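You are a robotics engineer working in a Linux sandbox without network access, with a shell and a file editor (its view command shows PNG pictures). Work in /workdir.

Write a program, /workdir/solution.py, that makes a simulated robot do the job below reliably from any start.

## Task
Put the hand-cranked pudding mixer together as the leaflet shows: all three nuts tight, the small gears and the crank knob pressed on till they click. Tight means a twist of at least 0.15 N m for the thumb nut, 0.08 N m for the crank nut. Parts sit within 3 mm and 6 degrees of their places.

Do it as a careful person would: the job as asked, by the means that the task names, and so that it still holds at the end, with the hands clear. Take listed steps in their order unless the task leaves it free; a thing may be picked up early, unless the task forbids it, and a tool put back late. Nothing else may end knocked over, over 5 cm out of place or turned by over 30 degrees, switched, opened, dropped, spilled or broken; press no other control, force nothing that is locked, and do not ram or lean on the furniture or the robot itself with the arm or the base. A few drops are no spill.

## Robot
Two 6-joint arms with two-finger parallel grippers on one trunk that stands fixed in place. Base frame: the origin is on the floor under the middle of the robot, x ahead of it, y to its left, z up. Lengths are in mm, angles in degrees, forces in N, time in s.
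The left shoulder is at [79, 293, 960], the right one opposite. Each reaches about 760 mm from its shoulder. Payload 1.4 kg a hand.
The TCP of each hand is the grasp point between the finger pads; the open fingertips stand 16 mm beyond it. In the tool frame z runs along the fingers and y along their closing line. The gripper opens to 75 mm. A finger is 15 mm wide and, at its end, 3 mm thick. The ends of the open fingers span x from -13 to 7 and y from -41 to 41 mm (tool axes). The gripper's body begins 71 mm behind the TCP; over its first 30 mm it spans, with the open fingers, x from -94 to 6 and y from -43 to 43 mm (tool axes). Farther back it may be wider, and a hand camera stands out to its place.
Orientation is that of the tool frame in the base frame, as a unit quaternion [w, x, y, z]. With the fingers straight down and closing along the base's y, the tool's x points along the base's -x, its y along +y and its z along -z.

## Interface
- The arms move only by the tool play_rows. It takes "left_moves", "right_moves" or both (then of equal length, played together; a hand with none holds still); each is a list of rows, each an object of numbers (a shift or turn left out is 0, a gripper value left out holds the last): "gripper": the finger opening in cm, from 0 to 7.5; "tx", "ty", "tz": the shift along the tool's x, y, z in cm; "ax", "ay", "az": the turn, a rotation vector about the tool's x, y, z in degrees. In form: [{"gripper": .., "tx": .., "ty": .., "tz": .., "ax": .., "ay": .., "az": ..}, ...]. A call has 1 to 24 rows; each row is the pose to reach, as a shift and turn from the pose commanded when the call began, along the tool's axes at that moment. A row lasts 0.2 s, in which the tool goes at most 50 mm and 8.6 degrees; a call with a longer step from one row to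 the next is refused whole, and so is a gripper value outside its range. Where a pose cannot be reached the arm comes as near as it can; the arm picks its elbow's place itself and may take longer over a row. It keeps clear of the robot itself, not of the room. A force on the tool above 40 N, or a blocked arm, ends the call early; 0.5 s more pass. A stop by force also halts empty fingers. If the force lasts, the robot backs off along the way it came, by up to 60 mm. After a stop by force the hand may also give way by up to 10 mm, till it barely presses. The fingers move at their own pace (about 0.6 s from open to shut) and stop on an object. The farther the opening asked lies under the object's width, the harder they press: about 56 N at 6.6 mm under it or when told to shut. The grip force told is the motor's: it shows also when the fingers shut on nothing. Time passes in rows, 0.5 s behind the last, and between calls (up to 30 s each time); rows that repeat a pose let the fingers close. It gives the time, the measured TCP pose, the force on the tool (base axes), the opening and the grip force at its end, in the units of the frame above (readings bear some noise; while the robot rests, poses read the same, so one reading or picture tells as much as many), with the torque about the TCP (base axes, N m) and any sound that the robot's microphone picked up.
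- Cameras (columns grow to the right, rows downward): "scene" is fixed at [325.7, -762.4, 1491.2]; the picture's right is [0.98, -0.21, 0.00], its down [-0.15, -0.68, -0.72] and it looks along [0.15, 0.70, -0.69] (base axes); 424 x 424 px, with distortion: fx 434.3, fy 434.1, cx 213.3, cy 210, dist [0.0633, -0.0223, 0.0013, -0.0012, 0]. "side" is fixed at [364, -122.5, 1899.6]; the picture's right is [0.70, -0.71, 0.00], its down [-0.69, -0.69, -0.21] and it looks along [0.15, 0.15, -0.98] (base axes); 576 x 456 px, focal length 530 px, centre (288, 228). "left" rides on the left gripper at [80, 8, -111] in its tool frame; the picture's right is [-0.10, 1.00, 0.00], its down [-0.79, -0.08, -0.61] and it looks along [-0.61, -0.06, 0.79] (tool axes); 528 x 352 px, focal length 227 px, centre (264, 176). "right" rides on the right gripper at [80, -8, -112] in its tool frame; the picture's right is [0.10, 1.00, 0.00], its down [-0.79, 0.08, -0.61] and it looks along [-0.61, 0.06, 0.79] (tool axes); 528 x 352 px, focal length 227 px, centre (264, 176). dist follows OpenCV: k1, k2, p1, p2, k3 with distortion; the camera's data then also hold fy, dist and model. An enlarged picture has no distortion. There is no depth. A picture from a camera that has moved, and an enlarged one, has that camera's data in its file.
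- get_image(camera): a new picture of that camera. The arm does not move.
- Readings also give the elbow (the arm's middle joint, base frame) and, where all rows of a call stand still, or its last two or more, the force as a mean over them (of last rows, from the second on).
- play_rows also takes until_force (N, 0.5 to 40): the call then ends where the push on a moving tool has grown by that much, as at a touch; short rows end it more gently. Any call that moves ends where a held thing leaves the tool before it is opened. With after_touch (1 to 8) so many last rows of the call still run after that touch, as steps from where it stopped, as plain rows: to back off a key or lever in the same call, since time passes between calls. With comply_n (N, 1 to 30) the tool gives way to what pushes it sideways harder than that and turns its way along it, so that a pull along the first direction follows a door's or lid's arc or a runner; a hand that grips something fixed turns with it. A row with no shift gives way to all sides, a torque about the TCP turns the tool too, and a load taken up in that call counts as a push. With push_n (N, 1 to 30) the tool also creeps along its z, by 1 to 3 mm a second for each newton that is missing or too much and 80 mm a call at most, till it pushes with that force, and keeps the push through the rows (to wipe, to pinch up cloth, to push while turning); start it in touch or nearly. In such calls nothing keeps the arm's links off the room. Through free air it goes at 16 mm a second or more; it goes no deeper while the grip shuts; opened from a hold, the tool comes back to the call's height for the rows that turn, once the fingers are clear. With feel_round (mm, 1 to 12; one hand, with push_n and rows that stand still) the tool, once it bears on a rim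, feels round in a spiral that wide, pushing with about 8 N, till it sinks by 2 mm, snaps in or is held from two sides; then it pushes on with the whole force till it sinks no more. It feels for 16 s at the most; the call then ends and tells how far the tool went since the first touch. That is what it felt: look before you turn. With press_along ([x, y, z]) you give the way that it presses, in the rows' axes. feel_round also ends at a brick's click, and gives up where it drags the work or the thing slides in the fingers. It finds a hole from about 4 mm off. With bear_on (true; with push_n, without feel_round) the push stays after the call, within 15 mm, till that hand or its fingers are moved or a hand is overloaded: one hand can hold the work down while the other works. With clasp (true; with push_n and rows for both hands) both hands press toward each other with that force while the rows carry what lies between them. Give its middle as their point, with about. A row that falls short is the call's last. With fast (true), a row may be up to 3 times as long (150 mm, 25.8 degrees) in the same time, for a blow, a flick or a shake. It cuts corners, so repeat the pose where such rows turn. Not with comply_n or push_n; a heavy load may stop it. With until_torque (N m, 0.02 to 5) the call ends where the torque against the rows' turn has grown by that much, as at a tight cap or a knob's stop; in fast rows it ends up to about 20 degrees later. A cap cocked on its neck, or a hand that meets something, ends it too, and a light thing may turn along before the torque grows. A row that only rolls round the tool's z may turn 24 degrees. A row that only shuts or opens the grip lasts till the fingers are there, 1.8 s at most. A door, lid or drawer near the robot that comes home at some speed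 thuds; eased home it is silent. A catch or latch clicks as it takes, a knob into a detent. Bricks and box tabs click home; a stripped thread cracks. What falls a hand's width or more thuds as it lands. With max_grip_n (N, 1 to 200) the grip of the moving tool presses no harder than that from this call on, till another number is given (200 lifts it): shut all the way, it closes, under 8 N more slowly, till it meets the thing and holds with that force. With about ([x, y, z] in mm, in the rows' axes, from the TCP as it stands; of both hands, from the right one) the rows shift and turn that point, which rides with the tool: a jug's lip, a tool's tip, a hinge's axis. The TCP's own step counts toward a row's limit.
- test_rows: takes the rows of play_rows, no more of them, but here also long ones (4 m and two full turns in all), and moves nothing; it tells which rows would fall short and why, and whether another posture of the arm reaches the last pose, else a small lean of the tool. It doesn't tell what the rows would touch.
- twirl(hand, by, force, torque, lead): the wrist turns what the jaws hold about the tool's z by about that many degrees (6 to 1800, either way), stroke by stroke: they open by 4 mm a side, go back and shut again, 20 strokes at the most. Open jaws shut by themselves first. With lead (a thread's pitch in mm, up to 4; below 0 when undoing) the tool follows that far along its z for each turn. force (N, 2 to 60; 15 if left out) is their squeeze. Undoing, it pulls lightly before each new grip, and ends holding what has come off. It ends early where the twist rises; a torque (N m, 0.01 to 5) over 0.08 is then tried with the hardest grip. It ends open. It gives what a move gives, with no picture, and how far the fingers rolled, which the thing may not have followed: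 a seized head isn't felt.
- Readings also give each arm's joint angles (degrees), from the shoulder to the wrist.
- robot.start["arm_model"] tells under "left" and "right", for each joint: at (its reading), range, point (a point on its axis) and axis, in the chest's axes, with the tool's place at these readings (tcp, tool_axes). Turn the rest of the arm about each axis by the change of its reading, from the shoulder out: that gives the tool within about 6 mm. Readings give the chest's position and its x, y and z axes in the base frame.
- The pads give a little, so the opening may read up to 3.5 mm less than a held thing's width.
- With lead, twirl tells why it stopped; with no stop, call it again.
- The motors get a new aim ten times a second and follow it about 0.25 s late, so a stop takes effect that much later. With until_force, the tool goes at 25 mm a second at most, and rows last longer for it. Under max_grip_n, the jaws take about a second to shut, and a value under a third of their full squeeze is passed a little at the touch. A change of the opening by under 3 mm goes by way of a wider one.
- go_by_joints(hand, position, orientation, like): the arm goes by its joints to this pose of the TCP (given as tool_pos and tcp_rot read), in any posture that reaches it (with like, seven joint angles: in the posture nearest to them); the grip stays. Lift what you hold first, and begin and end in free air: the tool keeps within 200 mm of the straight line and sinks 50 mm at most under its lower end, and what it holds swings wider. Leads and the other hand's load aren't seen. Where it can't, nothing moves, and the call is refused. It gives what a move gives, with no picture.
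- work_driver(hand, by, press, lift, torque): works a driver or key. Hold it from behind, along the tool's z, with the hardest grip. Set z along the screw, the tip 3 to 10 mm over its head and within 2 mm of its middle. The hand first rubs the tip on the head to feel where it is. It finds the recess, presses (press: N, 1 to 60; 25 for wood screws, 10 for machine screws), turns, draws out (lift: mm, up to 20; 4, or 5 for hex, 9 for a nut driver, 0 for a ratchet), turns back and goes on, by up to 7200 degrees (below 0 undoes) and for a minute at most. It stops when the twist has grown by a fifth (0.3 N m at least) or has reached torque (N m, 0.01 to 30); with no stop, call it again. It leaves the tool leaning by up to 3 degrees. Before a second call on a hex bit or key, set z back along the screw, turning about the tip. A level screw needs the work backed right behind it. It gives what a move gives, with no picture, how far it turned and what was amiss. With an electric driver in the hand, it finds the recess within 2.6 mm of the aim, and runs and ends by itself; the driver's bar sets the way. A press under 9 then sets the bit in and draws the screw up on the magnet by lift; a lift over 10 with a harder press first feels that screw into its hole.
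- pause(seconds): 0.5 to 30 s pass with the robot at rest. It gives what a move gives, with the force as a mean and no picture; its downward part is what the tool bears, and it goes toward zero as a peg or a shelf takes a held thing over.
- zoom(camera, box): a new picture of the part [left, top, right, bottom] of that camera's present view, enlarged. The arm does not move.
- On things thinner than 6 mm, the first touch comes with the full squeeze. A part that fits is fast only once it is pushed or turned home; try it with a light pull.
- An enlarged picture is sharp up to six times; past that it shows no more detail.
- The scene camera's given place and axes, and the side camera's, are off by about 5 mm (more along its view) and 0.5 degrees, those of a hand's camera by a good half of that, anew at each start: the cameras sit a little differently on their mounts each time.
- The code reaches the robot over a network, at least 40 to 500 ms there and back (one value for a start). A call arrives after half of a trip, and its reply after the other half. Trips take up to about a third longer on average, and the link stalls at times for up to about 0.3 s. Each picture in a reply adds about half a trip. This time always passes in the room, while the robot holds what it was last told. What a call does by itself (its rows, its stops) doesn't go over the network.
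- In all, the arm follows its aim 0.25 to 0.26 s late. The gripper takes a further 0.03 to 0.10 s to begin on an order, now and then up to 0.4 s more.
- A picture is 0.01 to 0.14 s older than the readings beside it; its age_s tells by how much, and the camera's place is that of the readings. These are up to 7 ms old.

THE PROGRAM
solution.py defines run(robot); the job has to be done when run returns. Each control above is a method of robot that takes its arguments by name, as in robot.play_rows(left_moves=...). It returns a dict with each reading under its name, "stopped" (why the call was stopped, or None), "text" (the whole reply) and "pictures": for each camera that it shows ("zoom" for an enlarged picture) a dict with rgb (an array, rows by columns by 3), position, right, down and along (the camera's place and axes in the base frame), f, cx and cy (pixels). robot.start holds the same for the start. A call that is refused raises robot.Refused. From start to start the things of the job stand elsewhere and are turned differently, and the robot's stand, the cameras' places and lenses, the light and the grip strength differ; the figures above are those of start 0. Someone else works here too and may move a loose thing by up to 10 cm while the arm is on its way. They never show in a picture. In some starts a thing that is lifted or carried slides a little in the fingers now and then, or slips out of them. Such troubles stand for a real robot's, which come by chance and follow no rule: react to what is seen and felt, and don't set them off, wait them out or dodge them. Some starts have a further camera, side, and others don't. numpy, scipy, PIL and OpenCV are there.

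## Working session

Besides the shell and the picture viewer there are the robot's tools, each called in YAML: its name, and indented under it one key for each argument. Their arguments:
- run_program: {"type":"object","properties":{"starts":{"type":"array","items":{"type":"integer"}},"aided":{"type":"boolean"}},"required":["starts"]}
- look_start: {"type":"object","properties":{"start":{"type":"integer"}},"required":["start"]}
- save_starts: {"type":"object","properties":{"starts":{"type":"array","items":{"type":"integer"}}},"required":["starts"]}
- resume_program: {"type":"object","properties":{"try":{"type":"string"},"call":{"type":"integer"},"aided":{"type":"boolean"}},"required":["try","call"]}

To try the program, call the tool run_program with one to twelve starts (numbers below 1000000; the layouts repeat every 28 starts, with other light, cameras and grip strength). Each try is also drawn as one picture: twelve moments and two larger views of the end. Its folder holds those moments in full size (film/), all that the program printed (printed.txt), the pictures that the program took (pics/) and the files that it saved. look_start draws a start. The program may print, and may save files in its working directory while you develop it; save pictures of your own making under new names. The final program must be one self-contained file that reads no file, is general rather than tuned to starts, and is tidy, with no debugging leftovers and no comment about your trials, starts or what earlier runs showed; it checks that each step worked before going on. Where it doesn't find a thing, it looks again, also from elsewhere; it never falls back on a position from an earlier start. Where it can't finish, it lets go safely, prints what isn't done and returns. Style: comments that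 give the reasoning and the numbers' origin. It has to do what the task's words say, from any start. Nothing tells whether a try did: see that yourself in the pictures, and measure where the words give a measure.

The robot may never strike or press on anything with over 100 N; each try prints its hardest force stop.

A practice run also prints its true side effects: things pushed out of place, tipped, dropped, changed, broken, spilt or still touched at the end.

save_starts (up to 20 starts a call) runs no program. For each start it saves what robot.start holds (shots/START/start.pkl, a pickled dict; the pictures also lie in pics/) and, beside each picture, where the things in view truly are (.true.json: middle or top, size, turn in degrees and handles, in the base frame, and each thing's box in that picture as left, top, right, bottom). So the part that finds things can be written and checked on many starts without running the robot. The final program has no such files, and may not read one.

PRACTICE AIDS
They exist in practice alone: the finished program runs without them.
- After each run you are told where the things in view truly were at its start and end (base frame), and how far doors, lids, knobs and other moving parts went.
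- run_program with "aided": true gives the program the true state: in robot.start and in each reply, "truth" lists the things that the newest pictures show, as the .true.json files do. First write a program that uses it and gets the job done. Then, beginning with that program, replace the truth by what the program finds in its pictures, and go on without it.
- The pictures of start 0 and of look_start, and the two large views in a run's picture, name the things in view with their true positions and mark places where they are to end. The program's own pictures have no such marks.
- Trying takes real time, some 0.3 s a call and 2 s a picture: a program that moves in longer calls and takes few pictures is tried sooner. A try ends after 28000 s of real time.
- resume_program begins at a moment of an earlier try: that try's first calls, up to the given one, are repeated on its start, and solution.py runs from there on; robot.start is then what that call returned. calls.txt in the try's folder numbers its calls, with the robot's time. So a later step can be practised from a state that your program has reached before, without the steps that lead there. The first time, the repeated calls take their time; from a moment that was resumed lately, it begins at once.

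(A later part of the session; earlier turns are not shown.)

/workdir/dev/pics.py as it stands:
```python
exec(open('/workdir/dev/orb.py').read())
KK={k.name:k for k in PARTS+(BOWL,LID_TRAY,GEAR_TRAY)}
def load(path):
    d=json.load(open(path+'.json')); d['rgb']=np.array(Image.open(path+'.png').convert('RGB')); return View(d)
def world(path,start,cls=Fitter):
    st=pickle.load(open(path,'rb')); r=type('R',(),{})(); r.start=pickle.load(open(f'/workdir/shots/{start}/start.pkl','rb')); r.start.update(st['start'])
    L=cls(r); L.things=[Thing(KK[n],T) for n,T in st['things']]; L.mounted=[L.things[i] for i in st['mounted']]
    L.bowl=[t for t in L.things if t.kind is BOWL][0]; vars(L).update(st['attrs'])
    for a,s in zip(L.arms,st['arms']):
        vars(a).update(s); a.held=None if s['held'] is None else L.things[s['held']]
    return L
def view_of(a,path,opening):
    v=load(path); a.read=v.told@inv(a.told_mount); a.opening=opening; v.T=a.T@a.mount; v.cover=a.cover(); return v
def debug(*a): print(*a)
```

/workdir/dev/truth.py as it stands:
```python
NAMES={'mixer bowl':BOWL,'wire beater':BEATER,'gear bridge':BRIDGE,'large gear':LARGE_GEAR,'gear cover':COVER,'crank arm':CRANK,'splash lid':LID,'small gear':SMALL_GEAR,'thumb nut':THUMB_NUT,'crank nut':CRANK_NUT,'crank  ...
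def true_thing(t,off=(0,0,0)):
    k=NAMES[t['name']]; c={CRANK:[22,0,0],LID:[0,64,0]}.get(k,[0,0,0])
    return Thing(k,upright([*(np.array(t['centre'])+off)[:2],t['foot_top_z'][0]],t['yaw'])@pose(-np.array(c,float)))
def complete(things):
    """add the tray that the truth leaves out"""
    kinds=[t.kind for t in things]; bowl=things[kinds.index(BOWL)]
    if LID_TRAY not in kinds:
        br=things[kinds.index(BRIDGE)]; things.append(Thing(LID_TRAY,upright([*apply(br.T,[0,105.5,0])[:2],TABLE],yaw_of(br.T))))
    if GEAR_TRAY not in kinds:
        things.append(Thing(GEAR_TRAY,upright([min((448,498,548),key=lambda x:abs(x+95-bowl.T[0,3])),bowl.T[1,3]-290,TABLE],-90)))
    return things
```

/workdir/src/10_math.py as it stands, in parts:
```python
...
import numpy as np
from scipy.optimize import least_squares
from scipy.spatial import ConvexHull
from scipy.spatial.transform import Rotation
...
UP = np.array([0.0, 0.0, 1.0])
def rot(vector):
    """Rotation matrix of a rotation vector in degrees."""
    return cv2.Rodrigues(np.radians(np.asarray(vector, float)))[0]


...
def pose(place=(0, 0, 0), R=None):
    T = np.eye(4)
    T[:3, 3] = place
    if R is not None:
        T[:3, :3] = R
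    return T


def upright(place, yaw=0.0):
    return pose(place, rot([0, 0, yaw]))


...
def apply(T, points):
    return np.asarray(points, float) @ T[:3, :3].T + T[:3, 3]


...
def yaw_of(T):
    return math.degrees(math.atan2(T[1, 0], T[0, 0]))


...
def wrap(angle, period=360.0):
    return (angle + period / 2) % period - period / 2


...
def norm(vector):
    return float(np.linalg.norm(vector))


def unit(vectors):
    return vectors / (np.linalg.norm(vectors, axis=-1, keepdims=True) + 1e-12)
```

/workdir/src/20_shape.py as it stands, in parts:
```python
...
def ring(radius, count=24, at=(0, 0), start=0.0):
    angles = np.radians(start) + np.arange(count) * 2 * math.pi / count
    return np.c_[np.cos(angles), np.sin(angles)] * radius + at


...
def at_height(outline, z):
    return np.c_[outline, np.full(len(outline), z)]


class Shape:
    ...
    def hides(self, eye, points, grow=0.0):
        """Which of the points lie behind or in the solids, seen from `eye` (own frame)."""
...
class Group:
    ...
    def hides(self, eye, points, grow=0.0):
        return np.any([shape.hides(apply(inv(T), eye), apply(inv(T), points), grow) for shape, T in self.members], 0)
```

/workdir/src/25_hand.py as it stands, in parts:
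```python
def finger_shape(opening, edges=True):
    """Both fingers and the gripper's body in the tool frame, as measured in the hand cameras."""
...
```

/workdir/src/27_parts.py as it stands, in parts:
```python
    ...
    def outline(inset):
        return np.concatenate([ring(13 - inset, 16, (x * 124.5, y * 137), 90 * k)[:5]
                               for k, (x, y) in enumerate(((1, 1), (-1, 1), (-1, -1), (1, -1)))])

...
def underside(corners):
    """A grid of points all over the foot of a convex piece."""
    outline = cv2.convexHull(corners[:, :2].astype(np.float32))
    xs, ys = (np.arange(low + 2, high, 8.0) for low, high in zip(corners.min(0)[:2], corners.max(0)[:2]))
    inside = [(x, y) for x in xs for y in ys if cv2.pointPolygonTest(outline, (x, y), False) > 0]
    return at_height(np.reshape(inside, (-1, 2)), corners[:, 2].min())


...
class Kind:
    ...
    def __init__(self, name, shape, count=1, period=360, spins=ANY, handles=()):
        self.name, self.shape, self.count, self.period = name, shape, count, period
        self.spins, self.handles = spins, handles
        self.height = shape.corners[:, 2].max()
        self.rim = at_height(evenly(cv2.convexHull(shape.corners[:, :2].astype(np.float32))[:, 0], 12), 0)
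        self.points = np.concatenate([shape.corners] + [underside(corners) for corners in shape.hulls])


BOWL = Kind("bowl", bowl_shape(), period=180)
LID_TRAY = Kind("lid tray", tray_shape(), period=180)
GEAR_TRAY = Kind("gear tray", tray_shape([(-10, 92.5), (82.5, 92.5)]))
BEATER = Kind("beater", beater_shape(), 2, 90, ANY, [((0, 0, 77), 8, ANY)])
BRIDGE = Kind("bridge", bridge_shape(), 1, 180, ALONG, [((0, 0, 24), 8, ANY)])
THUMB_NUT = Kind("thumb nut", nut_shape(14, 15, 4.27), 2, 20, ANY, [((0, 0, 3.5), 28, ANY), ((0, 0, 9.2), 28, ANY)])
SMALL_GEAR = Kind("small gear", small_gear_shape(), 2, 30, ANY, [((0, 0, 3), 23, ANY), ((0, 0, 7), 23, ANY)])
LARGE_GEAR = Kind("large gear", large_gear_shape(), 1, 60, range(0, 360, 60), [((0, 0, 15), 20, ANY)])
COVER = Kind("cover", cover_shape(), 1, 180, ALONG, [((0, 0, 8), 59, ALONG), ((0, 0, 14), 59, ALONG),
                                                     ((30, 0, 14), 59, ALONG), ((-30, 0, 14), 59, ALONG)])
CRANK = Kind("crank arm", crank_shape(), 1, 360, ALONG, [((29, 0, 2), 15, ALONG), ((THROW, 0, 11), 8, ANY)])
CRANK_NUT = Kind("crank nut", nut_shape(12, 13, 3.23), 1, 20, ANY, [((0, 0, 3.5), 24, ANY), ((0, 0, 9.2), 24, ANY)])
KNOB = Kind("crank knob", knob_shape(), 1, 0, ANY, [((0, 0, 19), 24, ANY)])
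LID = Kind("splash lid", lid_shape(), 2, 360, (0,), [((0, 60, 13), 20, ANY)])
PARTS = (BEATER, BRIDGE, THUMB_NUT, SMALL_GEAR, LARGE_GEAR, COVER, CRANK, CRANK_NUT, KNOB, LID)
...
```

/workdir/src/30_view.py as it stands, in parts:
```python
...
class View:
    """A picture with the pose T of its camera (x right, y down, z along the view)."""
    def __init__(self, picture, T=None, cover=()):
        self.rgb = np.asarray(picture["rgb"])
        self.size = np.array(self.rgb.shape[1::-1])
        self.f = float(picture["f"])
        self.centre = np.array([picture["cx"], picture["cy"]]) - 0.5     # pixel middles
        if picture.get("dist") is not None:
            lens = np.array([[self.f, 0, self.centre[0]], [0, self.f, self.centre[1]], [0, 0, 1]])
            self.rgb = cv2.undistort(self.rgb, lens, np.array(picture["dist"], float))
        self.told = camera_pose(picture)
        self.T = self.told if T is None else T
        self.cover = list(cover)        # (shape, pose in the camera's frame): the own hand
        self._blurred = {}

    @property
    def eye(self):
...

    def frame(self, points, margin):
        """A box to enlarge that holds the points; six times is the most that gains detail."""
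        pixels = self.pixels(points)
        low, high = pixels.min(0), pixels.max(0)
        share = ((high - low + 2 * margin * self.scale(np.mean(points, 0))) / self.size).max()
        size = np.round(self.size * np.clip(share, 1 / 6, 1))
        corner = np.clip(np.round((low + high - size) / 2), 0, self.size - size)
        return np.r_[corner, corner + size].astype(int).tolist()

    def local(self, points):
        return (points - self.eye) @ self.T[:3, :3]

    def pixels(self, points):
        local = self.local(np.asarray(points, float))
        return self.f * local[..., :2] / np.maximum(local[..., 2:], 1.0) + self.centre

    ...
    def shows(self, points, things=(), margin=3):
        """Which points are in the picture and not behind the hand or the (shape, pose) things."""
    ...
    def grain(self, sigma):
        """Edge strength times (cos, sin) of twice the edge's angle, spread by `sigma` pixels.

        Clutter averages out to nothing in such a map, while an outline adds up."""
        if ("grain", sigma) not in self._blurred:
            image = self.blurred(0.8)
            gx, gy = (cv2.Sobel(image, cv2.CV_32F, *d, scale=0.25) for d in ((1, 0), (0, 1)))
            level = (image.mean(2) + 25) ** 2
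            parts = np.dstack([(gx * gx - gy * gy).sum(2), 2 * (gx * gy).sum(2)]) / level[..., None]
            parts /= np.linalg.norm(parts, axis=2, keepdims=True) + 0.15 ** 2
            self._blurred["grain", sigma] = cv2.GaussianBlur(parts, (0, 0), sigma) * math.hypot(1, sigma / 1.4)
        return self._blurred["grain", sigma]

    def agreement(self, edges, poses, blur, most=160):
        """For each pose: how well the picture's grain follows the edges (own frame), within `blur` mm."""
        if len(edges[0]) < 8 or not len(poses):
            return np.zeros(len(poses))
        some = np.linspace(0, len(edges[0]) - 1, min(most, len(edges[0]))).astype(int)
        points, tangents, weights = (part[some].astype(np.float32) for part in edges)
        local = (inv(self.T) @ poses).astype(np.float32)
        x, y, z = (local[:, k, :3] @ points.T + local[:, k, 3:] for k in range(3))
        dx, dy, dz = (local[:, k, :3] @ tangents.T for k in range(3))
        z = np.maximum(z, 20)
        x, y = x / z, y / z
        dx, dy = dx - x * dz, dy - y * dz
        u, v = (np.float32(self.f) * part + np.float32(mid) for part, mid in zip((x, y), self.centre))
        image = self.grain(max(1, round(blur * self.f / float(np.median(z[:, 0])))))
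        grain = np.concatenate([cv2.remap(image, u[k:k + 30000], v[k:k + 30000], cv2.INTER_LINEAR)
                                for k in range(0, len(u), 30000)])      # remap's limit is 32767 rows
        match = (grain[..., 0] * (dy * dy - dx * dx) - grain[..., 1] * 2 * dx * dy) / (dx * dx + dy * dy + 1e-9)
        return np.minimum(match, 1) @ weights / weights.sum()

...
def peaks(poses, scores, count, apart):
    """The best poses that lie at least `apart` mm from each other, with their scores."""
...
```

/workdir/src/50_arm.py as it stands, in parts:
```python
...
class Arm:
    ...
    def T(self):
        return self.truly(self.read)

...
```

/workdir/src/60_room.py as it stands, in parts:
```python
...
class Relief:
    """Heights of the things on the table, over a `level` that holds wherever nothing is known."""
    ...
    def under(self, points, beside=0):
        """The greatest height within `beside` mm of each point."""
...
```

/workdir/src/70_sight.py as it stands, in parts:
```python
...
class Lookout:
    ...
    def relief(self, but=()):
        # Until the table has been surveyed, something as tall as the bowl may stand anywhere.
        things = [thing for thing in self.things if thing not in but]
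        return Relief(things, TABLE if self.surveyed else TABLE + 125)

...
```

run_program:
  starts: [29,59,4,34,11,40,14,44,46,35]
  aided: true

```text
start 29: the program ran to its end; ended at 126 s after 91 calls; force stops 0; side effects: none; picture: runs/033_start29/film.png
truly, at the start (base frame, mm): mixer bowl middle [583.0, 82.0, 776.0], turned 90.0 degrees; wire beater middle [629.0, -239.0, 776.0], turned -36.0 degrees; wire beater middle [574.0, -316.0, 776.0], turned 151.0 degrees; gear bridge middle [434.0, 408.0, 751.0], turned -100.0 degrees; large gear middle [693.0, -168.0, 737.0], turned 94.0 degrees; gear cover middle [417.0, 118.0, 731.0], turned -75.0 degrees; crank arm middle [444.0, -357.0, 731.0], turned -16.0 degrees; splash lid middle [535.0, 422.0, 738.0], turned -100.0 degrees; splash lid middle [632.0, 405.0, 738.0], turned -100.0 degrees; small gear middle [330.0, -124.0, 728.0], turned 159.0 degrees; small gear middle [320.0, -234.0, 728.0], turned 134.0 degrees; thumb nut middle [513.0, -349.0, 727.0], turned -177.0 degrees; thumb nut middle [457.0, -88.0, 731.0], turned -13.0 degrees; crank nut middle [336.0, 192.0, 726.0], turned 10.0 degrees; crank knob middle [563.0, 266.0, 742.0], turned 1.0 degrees; grey lid tray middle [537.0, 389.0, 726.0], turned -100.0 degrees
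truly, at the end (base frame, mm): mixer bowl middle [583.0, 82.0, 776.0], turned 90.0 degrees; wire beater middle [629.0, -239.0, 776.0], turned -36.0 degrees; wire beater middle [574.0, -316.0, 776.0], turned 151.0 degrees; gear bridge middle [434.0, 408.0, 751.0], turned -100.0 degrees; large gear middle [693.0, -168.0, 737.0], turned 94.0 degrees; gear cover middle [417.0, 118.0, 731.0], turned -75.0 degrees; crank arm middle [444.0, -357.0, 731.0], turned -16.0 degrees; splash lid middle [535.0, 422.0, 738.0], turned -100.0 degrees; splash lid middle [632.0, 405.0, 738.0], turned -100.0 degrees; small gear middle [330.0, -124.0, 728.0], turned 159.0 degrees; small gear middle [320.0, -234.0, 728.0], turned 134.0 degrees; thumb nut middle [513.0, -349.0, 727.0], turned -177.0 degrees; thumb nut middle [457.0, -88.0, 731.0], turned -13.0 degrees; crank nut middle [336.0, 192.0, 726.0], turned 10.0 degrees; crank knob middle [563.0, 266.0, 742.0], turned 1.0 degrees; grey gear tray middle [498.0, -196.0, 732.0], turned -90.0 degrees

start 59: the program ran to its end; ended at 110 s after 91 calls; force stops 0; side effects: none; picture: runs/033_start59/film.png
truly, at the start (base frame, mm): mixer bowl middle [560.0, 86.0, 776.0], turned -92.0 degrees; wire beater middle [307.0, -221.0, 776.0], turned 36.0 degrees; wire beater middle [607.0, -302.0, 772.0], turned 27.0 degrees; gear bridge middle [351.0, 406.0, 751.0], turned -92.0 degrees; large gear middle [375.0, -8.0, 737.0], turned 115.0 degrees; gear cover middle [465.0, -148.0, 735.0], turned 84.0 degrees; crank arm middle [454.0, -262.0, 735.0], turned 175.0 degrees; splash lid middle [449.0, 435.0, 738.0], turned -92.0 degrees; splash lid middle [547.0, 433.0, 738.0], turned -92.0 degrees; small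 gear middle [286.0, -7.0, 728.0], turned 125.0 degrees; small gear middle [357.0, 172.0, 728.0], turned 10.0 degrees; thumb nut middle [495.0, -353.0, 727.0], turned 65.0 degrees; thumb nut middle [567.0, -99.0, 731.0], turned 117.0 degrees; crank nut middle [351.0, 93.0, 726.0], turned -70.0 degrees; crank knob middle [415.0, 80.0, 738.0], turned -162.0 degrees; grey lid tray middle [456.0, 403.0, 726.0], turned -92.0 degrees
truly, at the end (base frame, mm): mixer bowl middle [560.0, 86.0, 776.0], turned -92.0 degrees; wire beater middle [307.0, -221.0, 776.0], turned 36.0 degrees; wire beater middle [607.0, -302.0, 772.0], turned 27.0 degrees; gear bridge middle [351.0, 406.0, 751.0], turned -92.0 degrees; large gear middle [375.0, -8.0, 737.0], turned 115.0 degrees; gear cover middle [465.0, -148.0, 735.0], turned 84.0 degrees; crank arm middle [454.0, -262.0, 735.0], turned 175.0 degrees; splash lid middle [449.0, 435.0, 738.0], turned -92.0 degrees; splash lid middle [547.0, 433.0, 738.0], turned -92.0 degrees; small gear middle [286.0, -7.0, 728.0], turned 125.0 degrees; small gear middle [357.0, 172.0, 728.0], turned 10.0 degrees; thumb nut middle [495.0, -353.0, 727.0], turned 65.0 degrees; thumb nut middle [567.0, -99.0, 731.0], turned 117.0 degrees; crank nut middle [351.0, 93.0, 726.0], turned -70.0 degrees; crank knob middle [415.0, 80.0, 738.0], turned -162.0 degrees; grey gear tray middle [448.0, -196.0, 732.0], turned -90.0 degrees

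start 4: the program ran to its end; ended at 148 s after 92 calls; force stops 0; side effects: none; picture: runs/033_start4/film.png
truly, at the start (base frame, mm): mixer bowl middle [455.0, -184.0, 776.0], turned -3.0 degrees; wire beater middle [292.0, -534.0, 772.0], turned 165.0 degrees; wire beater middle [433.0, -377.0, 772.0], turned 99.0 degrees; gear bridge middle [377.0, 83.0, 751.0], turned 88.0 degrees; large gear middle [619.0, -334.0, 737.0], turned -31.0 degrees; gear cover middle [463.0, -533.0, 735.0], turned -90.0 degrees; crank arm middle [372.0, -493.0, 735.0], turned -142.0 degrees; splash lid middle [455.0, 112.0, 738.0], turned -91.0 degrees; splash lid middle [553.0, 110.0, 738.0], turned -91.0 degrees; small gear middle [666.0, -502.0, 728.0], turned 9.0 degrees; small gear middle [432.0, -750.0, 728.0], turned -37.0 degrees; thumb nut middle [282.0, -470.0, 727.0], turned 14.0 degrees; thumb nut middle [396.0, -664.0, 731.0], turned -126.0 degrees; crank nut middle [278.0, -112.0, 726.0], turned 133.0 degrees; crank knob middle [654.0, -35.0, 738.0], turned -11.0 degrees; grey lid tray middle [462.0, 79.0, 726.0], turned -91.0 degrees
truly, at the end (base frame, mm): mixer bowl middle [455.0, -184.0, 776.0], turned -3.0 degrees; wire beater middle [292.0, -534.0, 772.0], turned 165.0 degrees; wire beater middle [433.0, -377.0, 772.0], turned 99.0 degrees; gear bridge middle [377.0, 83.0, 751.0], turned 88.0 degrees; large gear middle [619.0, -334.0, 737.0], turned -31.0 degrees; gear cover middle [463.0, -533.0, 735.0], turned -90.0 degrees; crank arm middle [372.0, -493.0, 735.0], turned -142.0 degrees; splash lid middle [455.0, 112.0, 738.0], turned -91.0 degrees; splash lid middle [553.0, 110.0, 738.0], turned -91.0 degrees; small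 gear middle [666.0, -502.0, 728.0], turned 9.0 degrees; small gear middle [432.0, -750.0, 728.0], turned -37.0 degrees; thumb nut middle [282.0, -470.0, 727.0], turned 14.0 degrees; thumb nut middle [396.0, -664.0, 731.0], turned -126.0 degrees; crank nut middle [278.0, -112.0, 726.0], turned 133.0 degrees; crank knob middle [654.0, -35.0, 738.0], turned -11.0 degrees; grey gear tray middle [448.0, -546.0, 732.0], turned -90.0 degrees

start 34: the program ran to its end; ended at 138 s after 90 calls; force stops 0; side effects: none; picture: runs/033_start34/film.png
truly, at the start (base frame, mm): mixer bowl middle [606.0, 5.0, 776.0], turned -91.0 degrees; wire beater middle [431.0, -142.0, 772.0], turned -117.0 degrees; wire beater middle [767.0, -191.0, 772.0], turned 80.0 degrees; gear bridge middle [413.0, 309.0, 751.0], turned -91.0 degrees; large gear middle [399.0, -33.0, 737.0], turned 155.0 degrees; gear cover middle [549.0, -288.0, 735.0], turned -108.0 degrees; crank arm middle [431.0, -340.0, 735.0], turned 85.0 degrees; splash lid middle [510.0, 340.0, 738.0], turned -91.0 degrees; splash lid middle [608.0, 339.0, 738.0], turned -91.0 degrees; small gear middle [450.0, 102.0, 728.0], turned 128.0 degrees; small gear middle [638.0, -459.0, 728.0], turned -74.0 degrees; thumb nut middle [459.0, -523.0, 727.0], turned -163.0 degrees; thumb nut middle [361.0, -293.0, 727.0], turned 175.0 degrees; crank nut middle [734.0, 184.0, 726.0], turned -149.0 degrees; crank knob middle [705.0, 246.0, 738.0], turned 49.0 degrees; grey lid tray middle [518.0, 308.0, 726.0], turned -91.0 degrees
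truly, at the end (base frame, mm): mixer bowl middle [606.0, 5.0, 776.0], turned -91.0 degrees; wire beater middle [431.0, -142.0, 772.0], turned -117.0 degrees; wire beater middle [767.0, -191.0, 772.0], turned 80.0 degrees; gear bridge middle [413.0, 309.0, 751.0], turned -91.0 degrees; large gear middle [399.0, -33.0, 737.0], turned 155.0 degrees; gear cover middle [549.0, -288.0, 735.0], turned -108.0 degrees; crank arm middle [431.0, -340.0, 735.0], turned 85.0 degrees; splash lid middle [510.0, 340.0, 738.0], turned -91.0 degrees; splash lid middle [608.0, 339.0, 738.0], turned -91.0 degrees; small gear middle [450.0, 102.0, 728.0], turned 128.0 degrees; small gear middle [638.0, -459.0, 728.0], turned -74.0 degrees; thumb nut middle [459.0, -523.0, 727.0], turned -163.0 degrees; thumb nut middle [361.0, -293.0, 727.0], turned 175.0 degrees; crank nut middle [734.0, 184.0, 726.0], turned -149.0 degrees; crank knob middle [705.0, 246.0, 738.0], turned 49.0 degrees; grey gear tray middle [548.0, -296.0, 732.0], turned -90.0 degrees

start 11: the program ran to its end; ended at 112 s after 91 calls; force stops 0; side effects: none; picture: runs/033_start11/film.png
truly, at the start (base frame, mm): mixer bowl middle [602.0, 29.0, 776.0], turned -172.0 degrees; wire beater middle [457.0, -275.0, 776.0], turned 3.0 degrees; wire beater middle [718.0, -202.0, 772.0], turned 113.0 degrees; gear bridge middle [477.0, 379.0, 751.0], turned -95.0 degrees; large gear middle [404.0, -13.0, 737.0], turned -36.0 degrees; gear cover middle [548.0, -201.0, 735.0], turned -90.0 degrees; crank arm middle [587.0, -409.0, 731.0], turned 24.0 degrees; splash lid middle [576.0, 402.0, 738.0], turned -95.0 degrees; splash lid middle [674.0, 393.0, 738.0], turned -95.0 degrees;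 small gear middle [466.0, -415.0, 728.0], turned 61.0 degrees; small gear middle [380.0, -73.0, 728.0], turned 81.0 degrees; thumb nut middle [474.0, -172.0, 731.0], turned 46.0 degrees; thumb nut middle [417.0, -143.0, 731.0], turned 25.0 degrees; crank nut middle [384.0, 339.0, 726.0], turned -130.0 degrees; crank knob middle [433.0, 131.0, 738.0], turned -80.0 degrees; grey gear tray middle [548.0, -246.0, 732.0], turned -90.0 degrees
truly, at the end (base frame, mm): mixer bowl middle [602.0, 29.0, 776.0], turned -172.0 degrees; wire beater middle [457.0, -275.0, 776.0], turned 3.0 degrees; wire beater middle [718.0, -202.0, 772.0], turned 113.0 degrees; gear bridge middle [477.0, 379.0, 751.0], turned -95.0 degrees; large gear middle [404.0, -13.0, 737.0], turned -36.0 degrees; gear cover middle [548.0, -201.0, 735.0], turned -90.0 degrees; crank arm middle [587.0, -409.0, 731.0], turned 24.0 degrees; splash lid middle [576.0, 402.0, 738.0], turned -95.0 degrees; splash lid middle [674.0, 393.0, 738.0], turned -95.0 degrees; small gear middle [466.0, -415.0, 728.0], turned 61.0 degrees; small gear middle [380.0, -73.0, 728.0], turned 81.0 degrees; thumb nut middle [474.0, -172.0, 731.0], turned 46.0 degrees; thumb nut middle [417.0, -143.0, 731.0], turned 25.0 degrees; crank nut middle [384.0, 339.0, 726.0], turned -130.0 degrees; crank knob middle [433.0, 131.0, 738.0], turned -80.0 degrees; grey gear tray middle [548.0, -246.0, 732.0], turned -90.0 degrees

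start 40: the program ran to its end; ended at 124 s after 91 calls; force stops 0; side effects: none; picture: runs/033_start40/film.png
truly, at the start (base frame, mm): mixer bowl middle [641.0, 50.0, 776.0], turned -89.0 degrees; wire beater middle [483.0, -36.0, 772.0], turned 100.0 degrees; wire beater middle [377.0, -423.0, 772.0], turned 27.0 degrees; gear bridge middle [464.0, 353.0, 751.0], turned -87.0 degrees; large gear middle [562.0, -334.0, 741.0], turned -134.0 degrees; gear cover middle [385.0, 35.0, 731.0], turned -94.0 degrees; crank arm middle [461.0, -450.0, 731.0], turned -75.0 degrees; splash lid middle [563.0, 407.0, 739.0], turned 92.0 degrees; splash lid middle [657.0, 396.0, 738.0], turned -87.0 degrees; small gear middle [453.0, 151.0, 728.0], turned -115.0 degrees; small gear middle [484.0, -201.0, 732.0], turned 17.0 degrees; thumb nut middle [632.0, -412.0, 727.0], turned -149.0 degrees; thumb nut middle [516.0, -156.0, 731.0], turned -103.0 degrees; crank nut middle [499.0, 170.0, 726.0], turned -172.0 degrees; crank knob middle [493.0, 22.0, 738.0], turned 74.0 degrees; grey gear tray middle [548.0, -246.0, 732.0], turned -90.0 degrees
truly, at the end (base frame, mm): mixer bowl middle [641.0, 50.0, 776.0], turned -89.0 degrees; wire beater middle [483.0, -36.0, 772.0], turned 100.0 degrees; wire beater middle [377.0, -423.0, 772.0], turned 27.0 degrees; gear bridge middle [464.0, 353.0, 751.0], turned -87.0 degrees; large gear middle [562.0, -334.0, 741.0], turned -134.0 degrees; gear cover middle [385.0, 35.0, 731.0], turned -94.0 degrees; crank arm middle [461.0, -450.0, 731.0], turned -75.0 degrees; splash lid middle [563.0, 407.0, 739.0], turned 92.0 degrees; splash lid middle [657.0, 396.0, 738.0], turned -87.0 degrees; small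 gear middle [453.0, 151.0, 728.0], turned -115.0 degrees; small gear middle [484.0, -201.0, 732.0], turned 17.0 degrees; thumb nut middle [632.0, -412.0, 727.0], turned -149.0 degrees; thumb nut middle [516.0, -156.0, 731.0], turned -103.0 degrees; crank nut middle [499.0, 170.0, 726.0], turned -172.0 degrees; crank knob middle [493.0, 22.0, 738.0], turned 74.0 degrees; grey gear tray middle [548.0, -246.0, 732.0], turned -90.0 degrees

start 14: the program ran to its end; ended at 132 s after 91 calls; force stops 0; side effects: none; picture: runs/033_start14/film.png
truly, at the start (base frame, mm): mixer bowl middle [609.0, 151.0, 776.0], turned -91.0 degrees; wire beater middle [576.0, -20.0, 776.0], turned -171.0 degrees; wire beater middle [640.0, -219.0, 776.0], turned 7.0 degrees; gear bridge middle [421.0, 443.0, 751.0], turned -89.0 degrees; large gear middle [416.0, -43.0, 741.0], turned -132.0 degrees; gear cover middle [498.0, -101.0, 735.0], turned -90.0 degrees; crank arm middle [386.0, -239.0, 735.0], turned -44.0 degrees; splash lid middle [442.0, 190.0, 734.0], turned -89.0 degrees; splash lid middle [616.0, 478.0, 738.0], turned -89.0 degrees; small gear middle [342.0, 95.0, 728.0], turned -167.0 degrees; small gear middle [447.0, -363.0, 728.0], turned -178.0 degrees; thumb nut middle [530.0, -371.0, 727.0], turned -89.0 degrees; thumb nut middle [562.0, -207.0, 731.0], turned -165.0 degrees; crank nut middle [364.0, 188.0, 726.0], turned 83.0 degrees; crank knob middle [458.0, 43.0, 738.0], turned -20.0 degrees; grey lid tray middle [526.0, 445.0, 726.0], turned -89.0 degrees
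truly, at the end (base frame, mm): mixer bowl middle [609.0, 151.0, 776.0], turned -91.0 degrees; wire beater middle [576.0, -20.0, 776.0], turned -171.0 degrees; wire beater middle [640.0, -219.0, 776.0], turned 7.0 degrees; gear bridge middle [421.0, 443.0, 751.0], turned -89.0 degrees; large gear middle [416.0, -43.0, 741.0], turned -132.0 degrees; gear cover middle [498.0, -101.0, 735.0], turned -90.0 degrees; crank arm middle [386.0, -239.0, 735.0], turned -44.0 degrees; splash lid middle [442.0, 190.0, 734.0], turned -89.0 degrees; splash lid middle [616.0, 478.0, 738.0], turned -89.0 degrees; small gear middle [342.0, 95.0, 728.0], turned -167.0 degrees; small gear middle [447.0, -363.0, 728.0], turned -178.0 degrees; thumb nut middle [530.0, -371.0, 727.0], turned -89.0 degrees; thumb nut middle [562.0, -207.0, 731.0], turned -165.0 degrees; crank nut middle [364.0, 188.0, 726.0], turned 83.0 degrees; crank knob middle [458.0, 43.0, 738.0], turned -20.0 degrees; grey gear tray middle [498.0, -146.0, 732.0], turned -90.0 degrees

start 44: the program ran to its end; ended at 107 s after 90 calls; force stops 0; side effects: none; picture: runs/033_start44/film.png
truly, at the start (base frame, mm): mixer bowl middle [584.0, 59.0, 776.0], turned -86.0 degrees; wire beater middle [660.0, -218.0, 772.0], turned -168.0 degrees; wire beater middle [633.0, -327.0, 776.0], turned 107.0 degrees; gear bridge middle [408.0, 351.0, 751.0], turned -86.0 degrees; large gear middle [426.0, 61.0, 737.0], turned -96.0 degrees; gear cover middle [517.0, -225.0, 735.0], turned -57.0 degrees; crank arm middle [613.0, -457.0, 731.0], turned -93.0 degrees; splash lid middle [502.0, 390.0, 738.0], turned -86.0 degrees; splash lid middle [600.0, 397.0, 738.0], turned -86.0 degrees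; small gear middle [312.0, -181.0, 728.0], turned -59.0 degrees; small gear middle [393.0, -5.0, 728.0], turned 111.0 degrees; thumb nut middle [323.0, -280.0, 727.0], turned -2.0 degrees; thumb nut middle [375.0, -54.0, 727.0], turned 143.0 degrees; crank nut middle [319.0, 347.0, 726.0], turned -68.0 degrees; crank knob middle [351.0, 114.0, 738.0], turned 157.0 degrees; grey gear tray middle [498.0, -246.0, 732.0], turned -90.0 degrees
truly, at the end (base frame, mm): mixer bowl middle [584.0, 59.0, 776.0], turned -86.0 degrees; wire beater middle [660.0, -218.0, 772.0], turned -168.0 degrees; wire beater middle [633.0, -327.0, 776.0], turned 107.0 degrees; gear bridge middle [408.0, 351.0, 751.0], turned -86.0 degrees; large gear middle [426.0, 61.0, 737.0], turned -96.0 degrees; gear cover middle [517.0, -225.0, 735.0], turned -57.0 degrees; crank arm middle [613.0, -457.0, 731.0], turned -93.0 degrees; splash lid middle [502.0, 390.0, 738.0], turned -86.0 degrees; splash lid middle [600.0, 397.0, 738.0], turned -86.0 degrees; small gear middle [312.0, -181.0, 728.0], turned -59.0 degrees; small gear middle [393.0, -5.0, 728.0], turned 111.0 degrees; thumb nut middle [323.0, -280.0, 727.0], turned -2.0 degrees; thumb nut middle [375.0, -54.0, 727.0], turned 143.0 degrees; crank nut middle [319.0, 347.0, 726.0], turned -68.0 degrees; crank knob middle [351.0, 114.0, 738.0], turned 157.0 degrees; grey gear tray middle [498.0, -246.0, 732.0], turned -90.0 degrees

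start 46: the program ran to its end; ended at 109 s after 91 calls; force stops 0; side effects: none; picture: runs/033_start46/film.png
truly, at the start (base frame, mm): mixer bowl middle [598.0, 194.0, 776.0], turned -90.0 degrees; wire beater middle [568.0, -322.0, 772.0], turned 87.0 degrees; wire beater middle [447.0, -258.0, 772.0], turned 100.0 degrees; gear bridge middle [399.0, 537.0, 751.0], turned -101.0 degrees; large gear middle [468.0, -92.0, 741.0], turned -131.0 degrees; gear cover middle [354.0, 224.0, 731.0], turned 101.0 degrees; crank arm middle [392.0, 6.0, 735.0], turned 177.0 degrees; splash lid middle [500.0, 549.0, 738.0], turned -101.0 degrees; splash lid middle [596.0, 530.0, 738.0], turned -101.0 degrees; small gear middle [496.0, -32.0, 732.0], turned 86.0 degrees; small gear middle [715.0, -43.0, 728.0], turned 67.0 degrees; thumb nut middle [542.0, -193.0, 731.0], turned -63.0 degrees; thumb nut middle [381.0, -139.0, 731.0], turned -167.0 degrees; crank nut middle [443.0, 217.0, 726.0], turned 59.0 degrees; crank knob middle [456.0, 309.0, 738.0], turned 150.0 degrees; grey gear tray middle [498.0, -96.0, 732.0], turned -90.0 degrees
truly, at the end (base frame, mm): mixer bowl middle [598.0, 194.0, 776.0], turned -90.0 degrees; wire beater middle [568.0, -322.0, 772.0], turned 87.0 degrees; wire beater middle [447.0, -258.0, 772.0], turned 100.0 degrees; gear bridge middle [399.0, 537.0, 751.0], turned -101.0 degrees; large gear middle [468.0, -92.0, 741.0], turned -131.0 degrees; gear cover middle [354.0, 224.0, 731.0], turned 101.0 degrees; crank arm middle [392.0, 6.0, 735.0], turned 177.0 degrees; splash lid middle [500.0, 549.0, 738.0], turned -101.0 degrees; splash lid middle [596.0, 530.0, 738.0], turned -101.0 degrees; small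 gear middle [496.0, -32.0, 732.0], turned 86.0 degrees; small gear middle [715.0, -43.0, 728.0], turned 67.0 degrees; thumb nut middle [542.0, -193.0, 731.0], turned -63.0 degrees; thumb nut middle [381.0, -139.0, 731.0], turned -167.0 degrees; crank nut middle [443.0, 217.0, 726.0], turned 59.0 degrees; crank knob middle [456.0, 309.0, 738.0], turned 150.0 degrees; grey gear tray middle [498.0, -96.0, 732.0], turned -90.0 degrees

start 35: the program ran to its end; ended at 135 s after 91 calls; force stops 0; side effects: none; picture: runs/033_start35/film.png
truly, at the start (base frame, mm): mixer bowl middle [635.0, 46.0, 776.0], turned -94.0 degrees; wire beater middle [486.0, 67.0, 772.0], turned 109.0 degrees; wire beater middle [377.0, -150.0, 772.0], turned 33.0 degrees; gear bridge middle [457.0, 355.0, 751.0], turned -71.0 degrees; large gear middle [671.0, -325.0, 741.0], turned 98.0 degrees; gear cover middle [624.0, -172.0, 735.0], turned -143.0 degrees; crank arm middle [582.0, -310.0, 735.0], turned 162.0 degrees; splash lid middle [539.0, 416.0, 738.0], turned -71.0 degrees; splash lid middle [632.0, 448.0, 738.0], turned -71.0 degrees; small gear middle [487.0, 173.0, 728.0], turned -45.0 degrees; small gear middle [498.0, -76.0, 728.0], turned 35.0 degrees; thumb nut middle [417.0, 22.0, 727.0], turned 65.0 degrees; thumb nut middle [475.0, -473.0, 727.0], turned 166.0 degrees; crank nut middle [416.0, 157.0, 726.0], turned -26.0 degrees; crank knob middle [429.0, -66.0, 738.0], turned 17.0 degrees; grey lid tray middle [557.0, 388.0, 726.0], turned -71.0 degrees
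truly, at the end (base frame, mm): mixer bowl middle [635.0, 46.0, 776.0], turned -94.0 degrees; wire beater middle [486.0, 67.0, 772.0], turned 109.0 degrees; wire beater middle [377.0, -150.0, 772.0], turned 33.0 degrees; gear bridge middle [457.0, 355.0, 751.0], turned -71.0 degrees; large gear middle [671.0, -325.0, 741.0], turned 98.0 degrees; gear cover middle [624.0, -172.0, 735.0], turned -143.0 degrees; crank arm middle [582.0, -310.0, 735.0], turned 162.0 degrees; splash lid middle [539.0, 416.0, 738.0], turned -71.0 degrees; splash lid middle [632.0, 448.0, 738.0], turned -71.0 degrees; small gear middle [487.0, 173.0, 728.0], turned -45.0 degrees; small gear middle [498.0, -76.0, 728.0], turned 35.0 degrees; thumb nut middle [417.0, 22.0, 727.0], turned 65.0 degrees; thumb nut middle [475.0, -473.0, 727.0], turned 166.0 degrees; crank nut middle [416.0, 157.0, 726.0], turned -26.0 degrees; crank knob middle [429.0, -66.0, 738.0], turned 17.0 degrees; grey gear tray middle [548.0, -246.0, 732.0], turned -90.0 degrees
```

```bash
cd /workdir; for d in runs/033*; do echo $d $(grep -c "^cal" $d/debug.txt) $(grep "^mount" $d/debug.txt | cut -d' ' -f2 | tr '\n' ' ') $(tail -2 $d/debug.txt | head -1); done
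```

```text
runs/033_start11 12 0.83 0.85 0.93 0.93 77.62968587875366 24
runs/033_start14 12 0.96 0.94 0.88 0.91 89.982501745224 24
runs/033_start29 12 0.89 0.88 0.94 0.94 87.8098361492157 24
runs/033_start34 12 0.87 0.88 0.93 0.92 86.85985112190247 24
runs/033_start35 12 0.93 0.9 0.94 0.94 88.95699644088745 24
runs/033_start4 12 0.94 0.88 0.87 0.85 94.21905589103699 24
runs/033_start40 12 0.92 0.91 0.92 0.92 84.8991904258728 24
runs/033_start44 12 0.9 0.82 0.96 0.91 80.26552367210388 24
runs/033_start46 12 0.95 0.9 0.96 0.95 80.371426820755 24
runs/033_start59 12 0.96 0.9 0.95 0.93 81.3517746925354 24
```

```bash
cd /workdir; python3 - <<'E'
p='src/27_parts.py'; s=open(p).read()
s=s.replace('''        self.points = np.concatenate([shape.corners] + [underside(corners) for corners in shape.hulls])
''','''        self.points = np.concatenate([shape.corners] + [underside(corners) for corners in shape.hulls])
        self.middle = (self.rim.min(0) + self.rim.max(0)) / 2
        self.extent = np.linalg.norm(self.rim - self.middle, axis=1).max()
''')
open(p,'w').write(s)
p='src/10_math.py'; s=open(p).read()
s=s.replace("from scipy.optimize import least_squares\n","from scipy.ndimage import maximum_filter\n")
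open(p,'w').write(s)
E
grep -n least_squares src/*.py dev/*.py | head -3
cat > src/68_detect.py <<'E'
# ======================================================================================
# Where in some views a kind of thing may stand
# ======================================================================================

@functools.lru_cache(None)
def usual_outline(kind, azimuth, slant):
    """The edges, about the kind's middle, that show from a camera's usual distance in that direction."""
    eye = kind.middle + 330 * rot([0, 0, azimuth]) @ rot([0, slant, 0]) @ UP
    points, tangents, weights = kind.shape.edges(eye)
    shown = ~kind.shape.hides(eye, points)
    return points[shown] - kind.middle, tangents[shown], weights[shown]


def guesses(views, kind, area, relief, blockers, count):
    """The upright poses within the area (x0, x1, y0, y1) whose outlines agree best with all views."""
    step = float(np.clip(kind.extent / 8, 2.5, 10))
    turns = math.ceil(math.radians(kind.period) * kind.extent / step / 1.5) if kind.period > 60 else 1
    yaws = np.arange(turns) * kind.period / turns
    xs, ys = np.arange(area[0], area[1], step), np.arange(area[2], area[3], step)
    places = np.stack(np.meshgrid(xs, ys, [0.0], indexing="ij"), -1).reshape(-1, 3)
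    places[:, 2] = relief.under(places)
    total, weight = np.zeros((turns, len(xs), len(ys)), np.float32), np.zeros(len(places))
    for view in views:
        middles = places + kind.height / 2 * UP
        sights = view.eye - middles
        slants = np.degrees(np.arccos(unit(sights)[:, 2]))
        shown, near = np.zeros(len(places)), np.flatnonzero(slants < 62)
        for aside in at_height(ring(0.6 * kind.extent, 5), 0):
            shown[near] += view.shows(middles[near] + aside, blockers) / 5
        # Places that are seen from nearly the same direction share one outline.
        azimuths = np.degrees(np.arctan2(sights[:, 1], sights[:, 0]))
        groups = np.round(np.c_[azimuths / 20, slants / 12]).astype(int)
        scores = np.zeros((turns, len(places)), np.float32)
        for azimuth, slant in np.unique(groups[shown > 0], axis=0):
            members = np.flatnonzero((shown > 0) & (groups == (azimuth, slant)).all(1))
            for k, yaw in enumerate(yaws):
                poses = np.tile(upright([0, 0, 0], yaw), (len(members), 1, 1))
                poses[:, :3, 3] = places[members]
                edges = usual_outline(kind, round(azimuth - yaw / 20) % 18 * 20, int(slant) * 12)
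                scores[k, members] = view.agreement(edges, poses, 0.6 * step, 60)
        # The views disagree by some millimetres, so each may have its best place a little aside.
        width = 2 * round(3.5 / step) + 1
        total += maximum_filter(scores.reshape(total.shape), (1, width, width))
        weight += shown
    total = total.reshape(turns, -1)
    poses = np.tile(np.eye(4), (len(places), 1, 1))
    poses[:, :3, 3], poses[:, :3, :3] = places, np.array([rot([0, 0, yaw]) for yaw in yaws])[total.argmax(0)]
    best = peaks(poses, total.max(0) / (weight + 0.7), count, max(12.0, 0.15 * kind.extent))
    return [(T @ pose(-kind.middle), score) for T, score in best]


E
cat > dev/det.py <<'E'
exec(open('/workdir/dev/pics.py').read()); exec(open('/workdir/dev/truth.py').read())
import time
def debug(*a): pass
def survey(s):
    d=glob.glob(f'/workdir/runs/033_start{s}')[0]; out=pickle.load(open(d+'/survey.pkl','rb'))
    L=world(d+'/state_scanned.pkl',s%28)
    views=[View(p,cover=[(finger_shape(75,False),p['back'])]) for p in out['views']]
    tr=list(out['truth'].values()); b=[t for t in tr if t['name']=='mixer bowl'][0]; off=L.bowl.T[:3,3]+56*UP-b['centre']
    true=[true_thing(t,off) for t in tr if t['name'] in NAMES and t is not b]
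    return L,views,true
STARTS=[29,59,4,34,11,40,14,44,46,35]
E
cat > /tmp/t.py <<'E'
exec(open('/workdir/dev/det.py').read())
for s in STARTS[int(sys.argv[1])::2][:int(sys.argv[2])]:
    L,views,true=survey(s); area=(215,830,L.middle-620,L.middle+620); print('start',s)
    floor=Relief([t for t in true if 'tray' in t.kind.name]); floor.heights[0]=np.minimum(floor.heights[0],724)
    for kind in (LID_TRAY,GEAR_TRAY)+PARTS:
        t0=time.time(); g=guesses(views,kind,area,floor if kind.handles else Relief(),[(BOWL.shape,L.bowl.T)],6)
        def tag(T):
            c=apply(T,kind.middle); t=min(true,key=lambda t:norm((apply(t.T,t.kind.middle)-c)[:2])); d=norm((apply(t.T,t.kind.middle)-c)[:2])
            return ('*%d/%d'%(d,abs(wrap(yaw_of(T)-yaw_of(t.T),kind.period)) if kind.period>60 else 0) if t.kind is kind and d<20 else t.kind.name[:7] if d<20 else '-')
        print('  %-11s %4.1fs'%(kind.name,time.time()-t0),' '.join('%.2f%s'%(sc,tag(T)) for T,sc in g))
E
export OMP_NUM_THREADS=1; python3 /tmp/t.py 0 1 > /tmp/o0 & python3 /tmp/t.py 1 1 > /tmp/o1; wait; cat /tmp/o0 /tmp/o1
```

```text
Still running in the background as job /tmp/bash_jobs.1000/21583d5ef199 (pid 5618).bash:  5627 Killed                     python3 /tmp/t.py 1 1 > /tmp/o1
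```

```bash
kill -- -$(cat /tmp/bash_jobs.1000/21583d5ef199/pid); sleep 1; cat /tmp/o0 /tmp/o1; free -m
```

```text
start 29
  lid tray    508.4s 0.61*18/88 0.57gear tr 0.57- 0.56- 0.56- 0.52-
  gear tray   41.3s 0.46- 0.45*8/5 0.44lid tra 0.41- 0.40splash  0.39bridge
  beater       5.1s 0.78- 0.74*7/1 0.70- 0.63- 0.57- 0.56*17/11
  bridge       6.1s 0.49- 0.45- 0.44*4/3 0.37- 0.36- 0.34-
  thumb nut    5.4s 0.58*0/0 0.48- 0.47*1/0 0.44- 0.43- 0.38-
  small gear   5.1s 0.41- 0.36beater 0.32- 0.31- 0.30- 0.29beater
  large gear   3.6s 0.36- 0.33splash  0.32*2/0 0.30splash  0.28- 0.26thumb n
  cover        2.7s 0.58- 0.53- 0.53*3/0 0.52- 0.49- 0.49-
  crank arm    7.5s 0.91- 0.89- 0.81- 0.80- 0.76*14/26 0.74*12/26
  crank nut    5.3s 0.52- 0.50- 0.49- 0.48- 0.45*3/0 0.38-
  crank knob   4.8s 0.61*3/0 0.54- 0.45- 0.43splash  0.42splash  0.42-
  splash lid   7.0s 0.72*8/2 0.57*1/2 0.56- 0.54- 0.54- 0.52-
               total        used        free      shared  buff/cache   available
Mem:            3984         410        3584          13         212        3574
Swap:              0           0           0
```

```bash
cd /workdir; python3 - <<'E'
p='src/30_view.py'; s=open(p).read()
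s=s.replace('''        self._blurred = {}

    @property''','''        self.free = None                # if given: 1 for the pixels that no known thing explains
        self._blurred = {}

    @property''')
s=s.replace('''    def frame(self, points, margin):''','''    def without(self, things):
        """The same view, with the hand and the (shape, pose) things blotted out of its grain."""
        view = copy.copy(self)
        view.free, view._blurred = np.ones(self.rgb.shape[:2], np.float32), {}
        for shape, T in [(shape, self.T @ T) for shape, T in self.cover] + list(things):
            for corners in shape.hulls:
                corners = apply(T, corners)
                if self.local(corners)[:, 2].min() > 20:
                    outline = cv2.convexHull(self.pixels(corners).round().astype(np.int32))
                    cv2.fillConvexPoly(view.free, outline, 0)
                    cv2.polylines(view.free, [outline], True, 0, 9)     # allows for 3 mm of error
        return view

    def frame(self, points, margin):''')
s=s.replace('''            self._blurred["grain", sigma] = cv2.Gau''','''            if self.free is not None:
                parts *= self.free[..., None]
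            self._blurred["grain", sigma] = cv2.Gau''')
s=s.replace('''        image = self.grain(max(1, round(blur * self.f / float(np.median(z[:, 0])))))
''','''        sigma = np.clip(blur * self.f / max(float(np.median(local[:, 2, 3])), 40), 1, 24)
        image = self.grain(round(1.4 ** round(math.log(sigma, 1.4))))       # a few widths serve for all
''')
open(p,'w').write(s)
p='src/68_detect.py'; s=open(p).read()
s=s.replace('''def guesses(views, kind, area, relief, blockers, count):
    """The upright poses within the area (x0, x1, y0, y1) whose outlines agree best with all views."""''','''def guesses(views, kind, area, floors, known, count):
    """The upright poses within the area (x0, x1, y0, y1) whose outlines agree best with what the
    known (shape, pose) things leave unexplained in the views."""''')
s=s.replace("relief.under(places)","floors.under(places)")
s=s.replace('''        middles = places + kind.height / 2 * UP
''','''        view, middles = view.without(known), places + kind.height / 2 * UP
''')
s=s.replace('''        shown, near = np.zeros(len(places)), np.flatnonzero(slants < 62)
        for aside in at_height(ring(0.6 * kind.extent, 5), 0):
            shown[near] += view.shows(middles[near] + aside, blockers) / 5
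''','''        shown, near = np.zeros(len(places)), np.flatnonzero(slants < 62)
        for aside in at_height(ring(0.6 * kind.extent, 5), 0):
            u, v = view.pixels(middles[near] + aside).T
            inside = (u >= 0) & (u < view.size[0]) & (v >= 0) & (v < view.size[1])
            shown[near[inside]] += view.free[v[inside].astype(int), u[inside].astype(int)] / 5
''')
open(p,'w').write(s)
E
cat > /tmp/t.py <<'E'
exec(open('/workdir/dev/det.py').read())
for s in STARTS[int(sys.argv[1])::2][:int(sys.argv[2])]:
    L,views,true=survey(s); area=(215,830,L.middle-620,L.middle+620); print('start',s,flush=True)
    floor=Relief([t for t in true if 'tray' in t.kind.name]); floor.heights[0]=np.minimum(floor.heights[0],724); known=[(BOWL.shape,L.bowl.T)]
    for kind in (GEAR_TRAY,LID_TRAY,LID,BRIDGE,COVER,BEATER,LARGE_GEAR,CRANK,THUMB_NUT,KNOB,SMALL_GEAR,CRANK_NUT):
        t0=time.time(); g=guesses(views,kind,area,floor if kind.handles else Relief(),known,6)
        def tag(T):
            c=apply(T,kind.middle); t=min(true,key=lambda t:norm((apply(t.T,t.kind.middle)-c)[:2])); d=norm((apply(t.T,t.kind.middle)-c)[:2])
            return ('*%d/%d'%(d,abs(wrap(yaw_of(T)-yaw_of(t.T),kind.period)) if kind.period>60 else 0) if t.kind is kind and d<20 else t.kind.name[:7] if d<20 else '(%d,%d)'%(c[0],c[1]-L.middle))
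        print('  %-11s %4.1fs'%(kind.name,time.time()-t0),' '.join('%.2f%s'%(sc,tag(T)) for T,sc in g),flush=True)
        if kind.extent>28: known+=[(t.shape,t.T) for t in true if t.kind is kind]
E
export OMP_NUM_THREADS=1; timeout 200 python3 /tmp/t.py 0 1 > /tmp/o0 & timeout 200 python3 /tmp/t.py 1 1 > /tmp/o1; wait; cat /tmp/o0 /tmp/o1
```

```text
start 29
  gear tray   19.5s 0.45*8/178 0.44lid tra 0.39bridge 0.34(775,330) 0.34(615,20) 0.33(645,10)
  lid tray    10.1s 0.56*4/1 0.48(565,310) 0.44(625,290) 0.44(615,-250) 0.44(585,60) 0.43(615,-280)
  splash lid   7.0s 0.62bridge 0.52(415,270) 0.51(425,380) 0.51(415,340) 0.50small g 0.49(505,0)
  bridge       6.1s 0.51small g 0.43(325,-260) 0.41(405,310) 0.38(345,330) 0.38(315,-220) 0.37(325,-180)
  cover        3.9s 0.49*3/0 0.32(729,78) 0.31(481,612) 0.30(674,-114) 0.30(748,106) 0.30(729,-620)
  beater       4.3s 0.50(599,-90) 0.49(755,-228) 0.48*2/4 0.46(392,391) 0.45(389,376) 0.45(403,-417)
  large gear   3.3s 0.32*2/0 0.25(413,-430) 0.22(804,-131) 0.21(354,-178) 0.20(401,387) 0.20(392,313)
  crank arm    6.5s 0.66*11/26 0.65(801,70) 0.62(797,51) 0.62(750,-620) 0.61(811,112) 0.61(815,159)
  thumb nut    3.9s 0.51(410,412) 0.44(407,400) 0.43(375,220) 0.42*4/0 0.42(377,235) 0.42(380,250)
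  crank knob   3.4s 0.58(600,-75) 0.54(397,380) 0.52(402,395) 0.51(370,215) 0.46(405,410) 0.45(395,367)
  small gear   3.7s 0.31(612,-72) 0.26(645,-230) 0.25(407,392) 0.24(415,440) 0.23(645,-245) 0.23(395,337)
  crank nut    3.8s 0.55(407,402) 0.46(410,417) 0.45*3/0 0.42(382,62) 0.42(405,390) 0.41(372,210)
start 59
  gear tray   19.3s 0.49lid tra 0.46*4/1 0.40(595,50) 0.39splash  0.37(455,260) 0.35(475,-290)
  lid tray    10.0s 0.65*8/2 0.52(565,-300) 0.50(565,-270) 0.47(435,310) 0.44(595,60) 0.44splash 
  splash lid   6.9s 0.60(485,0) 0.53(494,-20) 0.47(535,-60) 0.46(325,-230) 0.46(575,240) 0.45(515,-50)
  bridge       5.8s 0.42(225,-210) 0.42(275,-150) 0.41(275,-230) 0.40(555,-120) 0.40(285,-200) 0.38(225,-160)
  cover        4.2s 0.38(656,69) 0.35(665,60) 0.34(325,317) 0.33(325,-197) 0.33(316,-215) 0.32(647,78)
  beater       4.2s 0.56(584,-87) 0.55(740,242) 0.46(577,90) 0.43*4/3 0.41(291,304) 0.40(747,-174)
  large gear   3.3s 0.35*5/0 0.23*6/0 0.23thumb n 0.21(777,-60) 0.21(303,286) 0.19(306,298)
  crank arm    6.7s 0.66(299,318) 0.57(299,295) 0.54(792,-66) 0.52(707,84) 0.51(318,-164) 0.50(722,107)
  thumb nut    3.9s 0.46*2/0 0.37(305,-170) 0.36(702,75) 0.34(305,-185) 0.34(317,432) 0.31(312,302)
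  crank knob   3.5s 0.70(310,310) 0.69(310,330) 0.61(235,372) 0.60(310,342) 0.54(580,-75) 0.52(307,297)
  small gear   3.7s 0.47(302,-170) 0.34(302,-182) 0.34(302,-200) 0.33(312,305) 0.29(312,317) 0.28(315,432)
  crank nut    3.9s 0.49(797,-57) 0.47*3/0 0.37(310,302) 0.36thumb n 0.35(315,432) 0.34(312,315)
```

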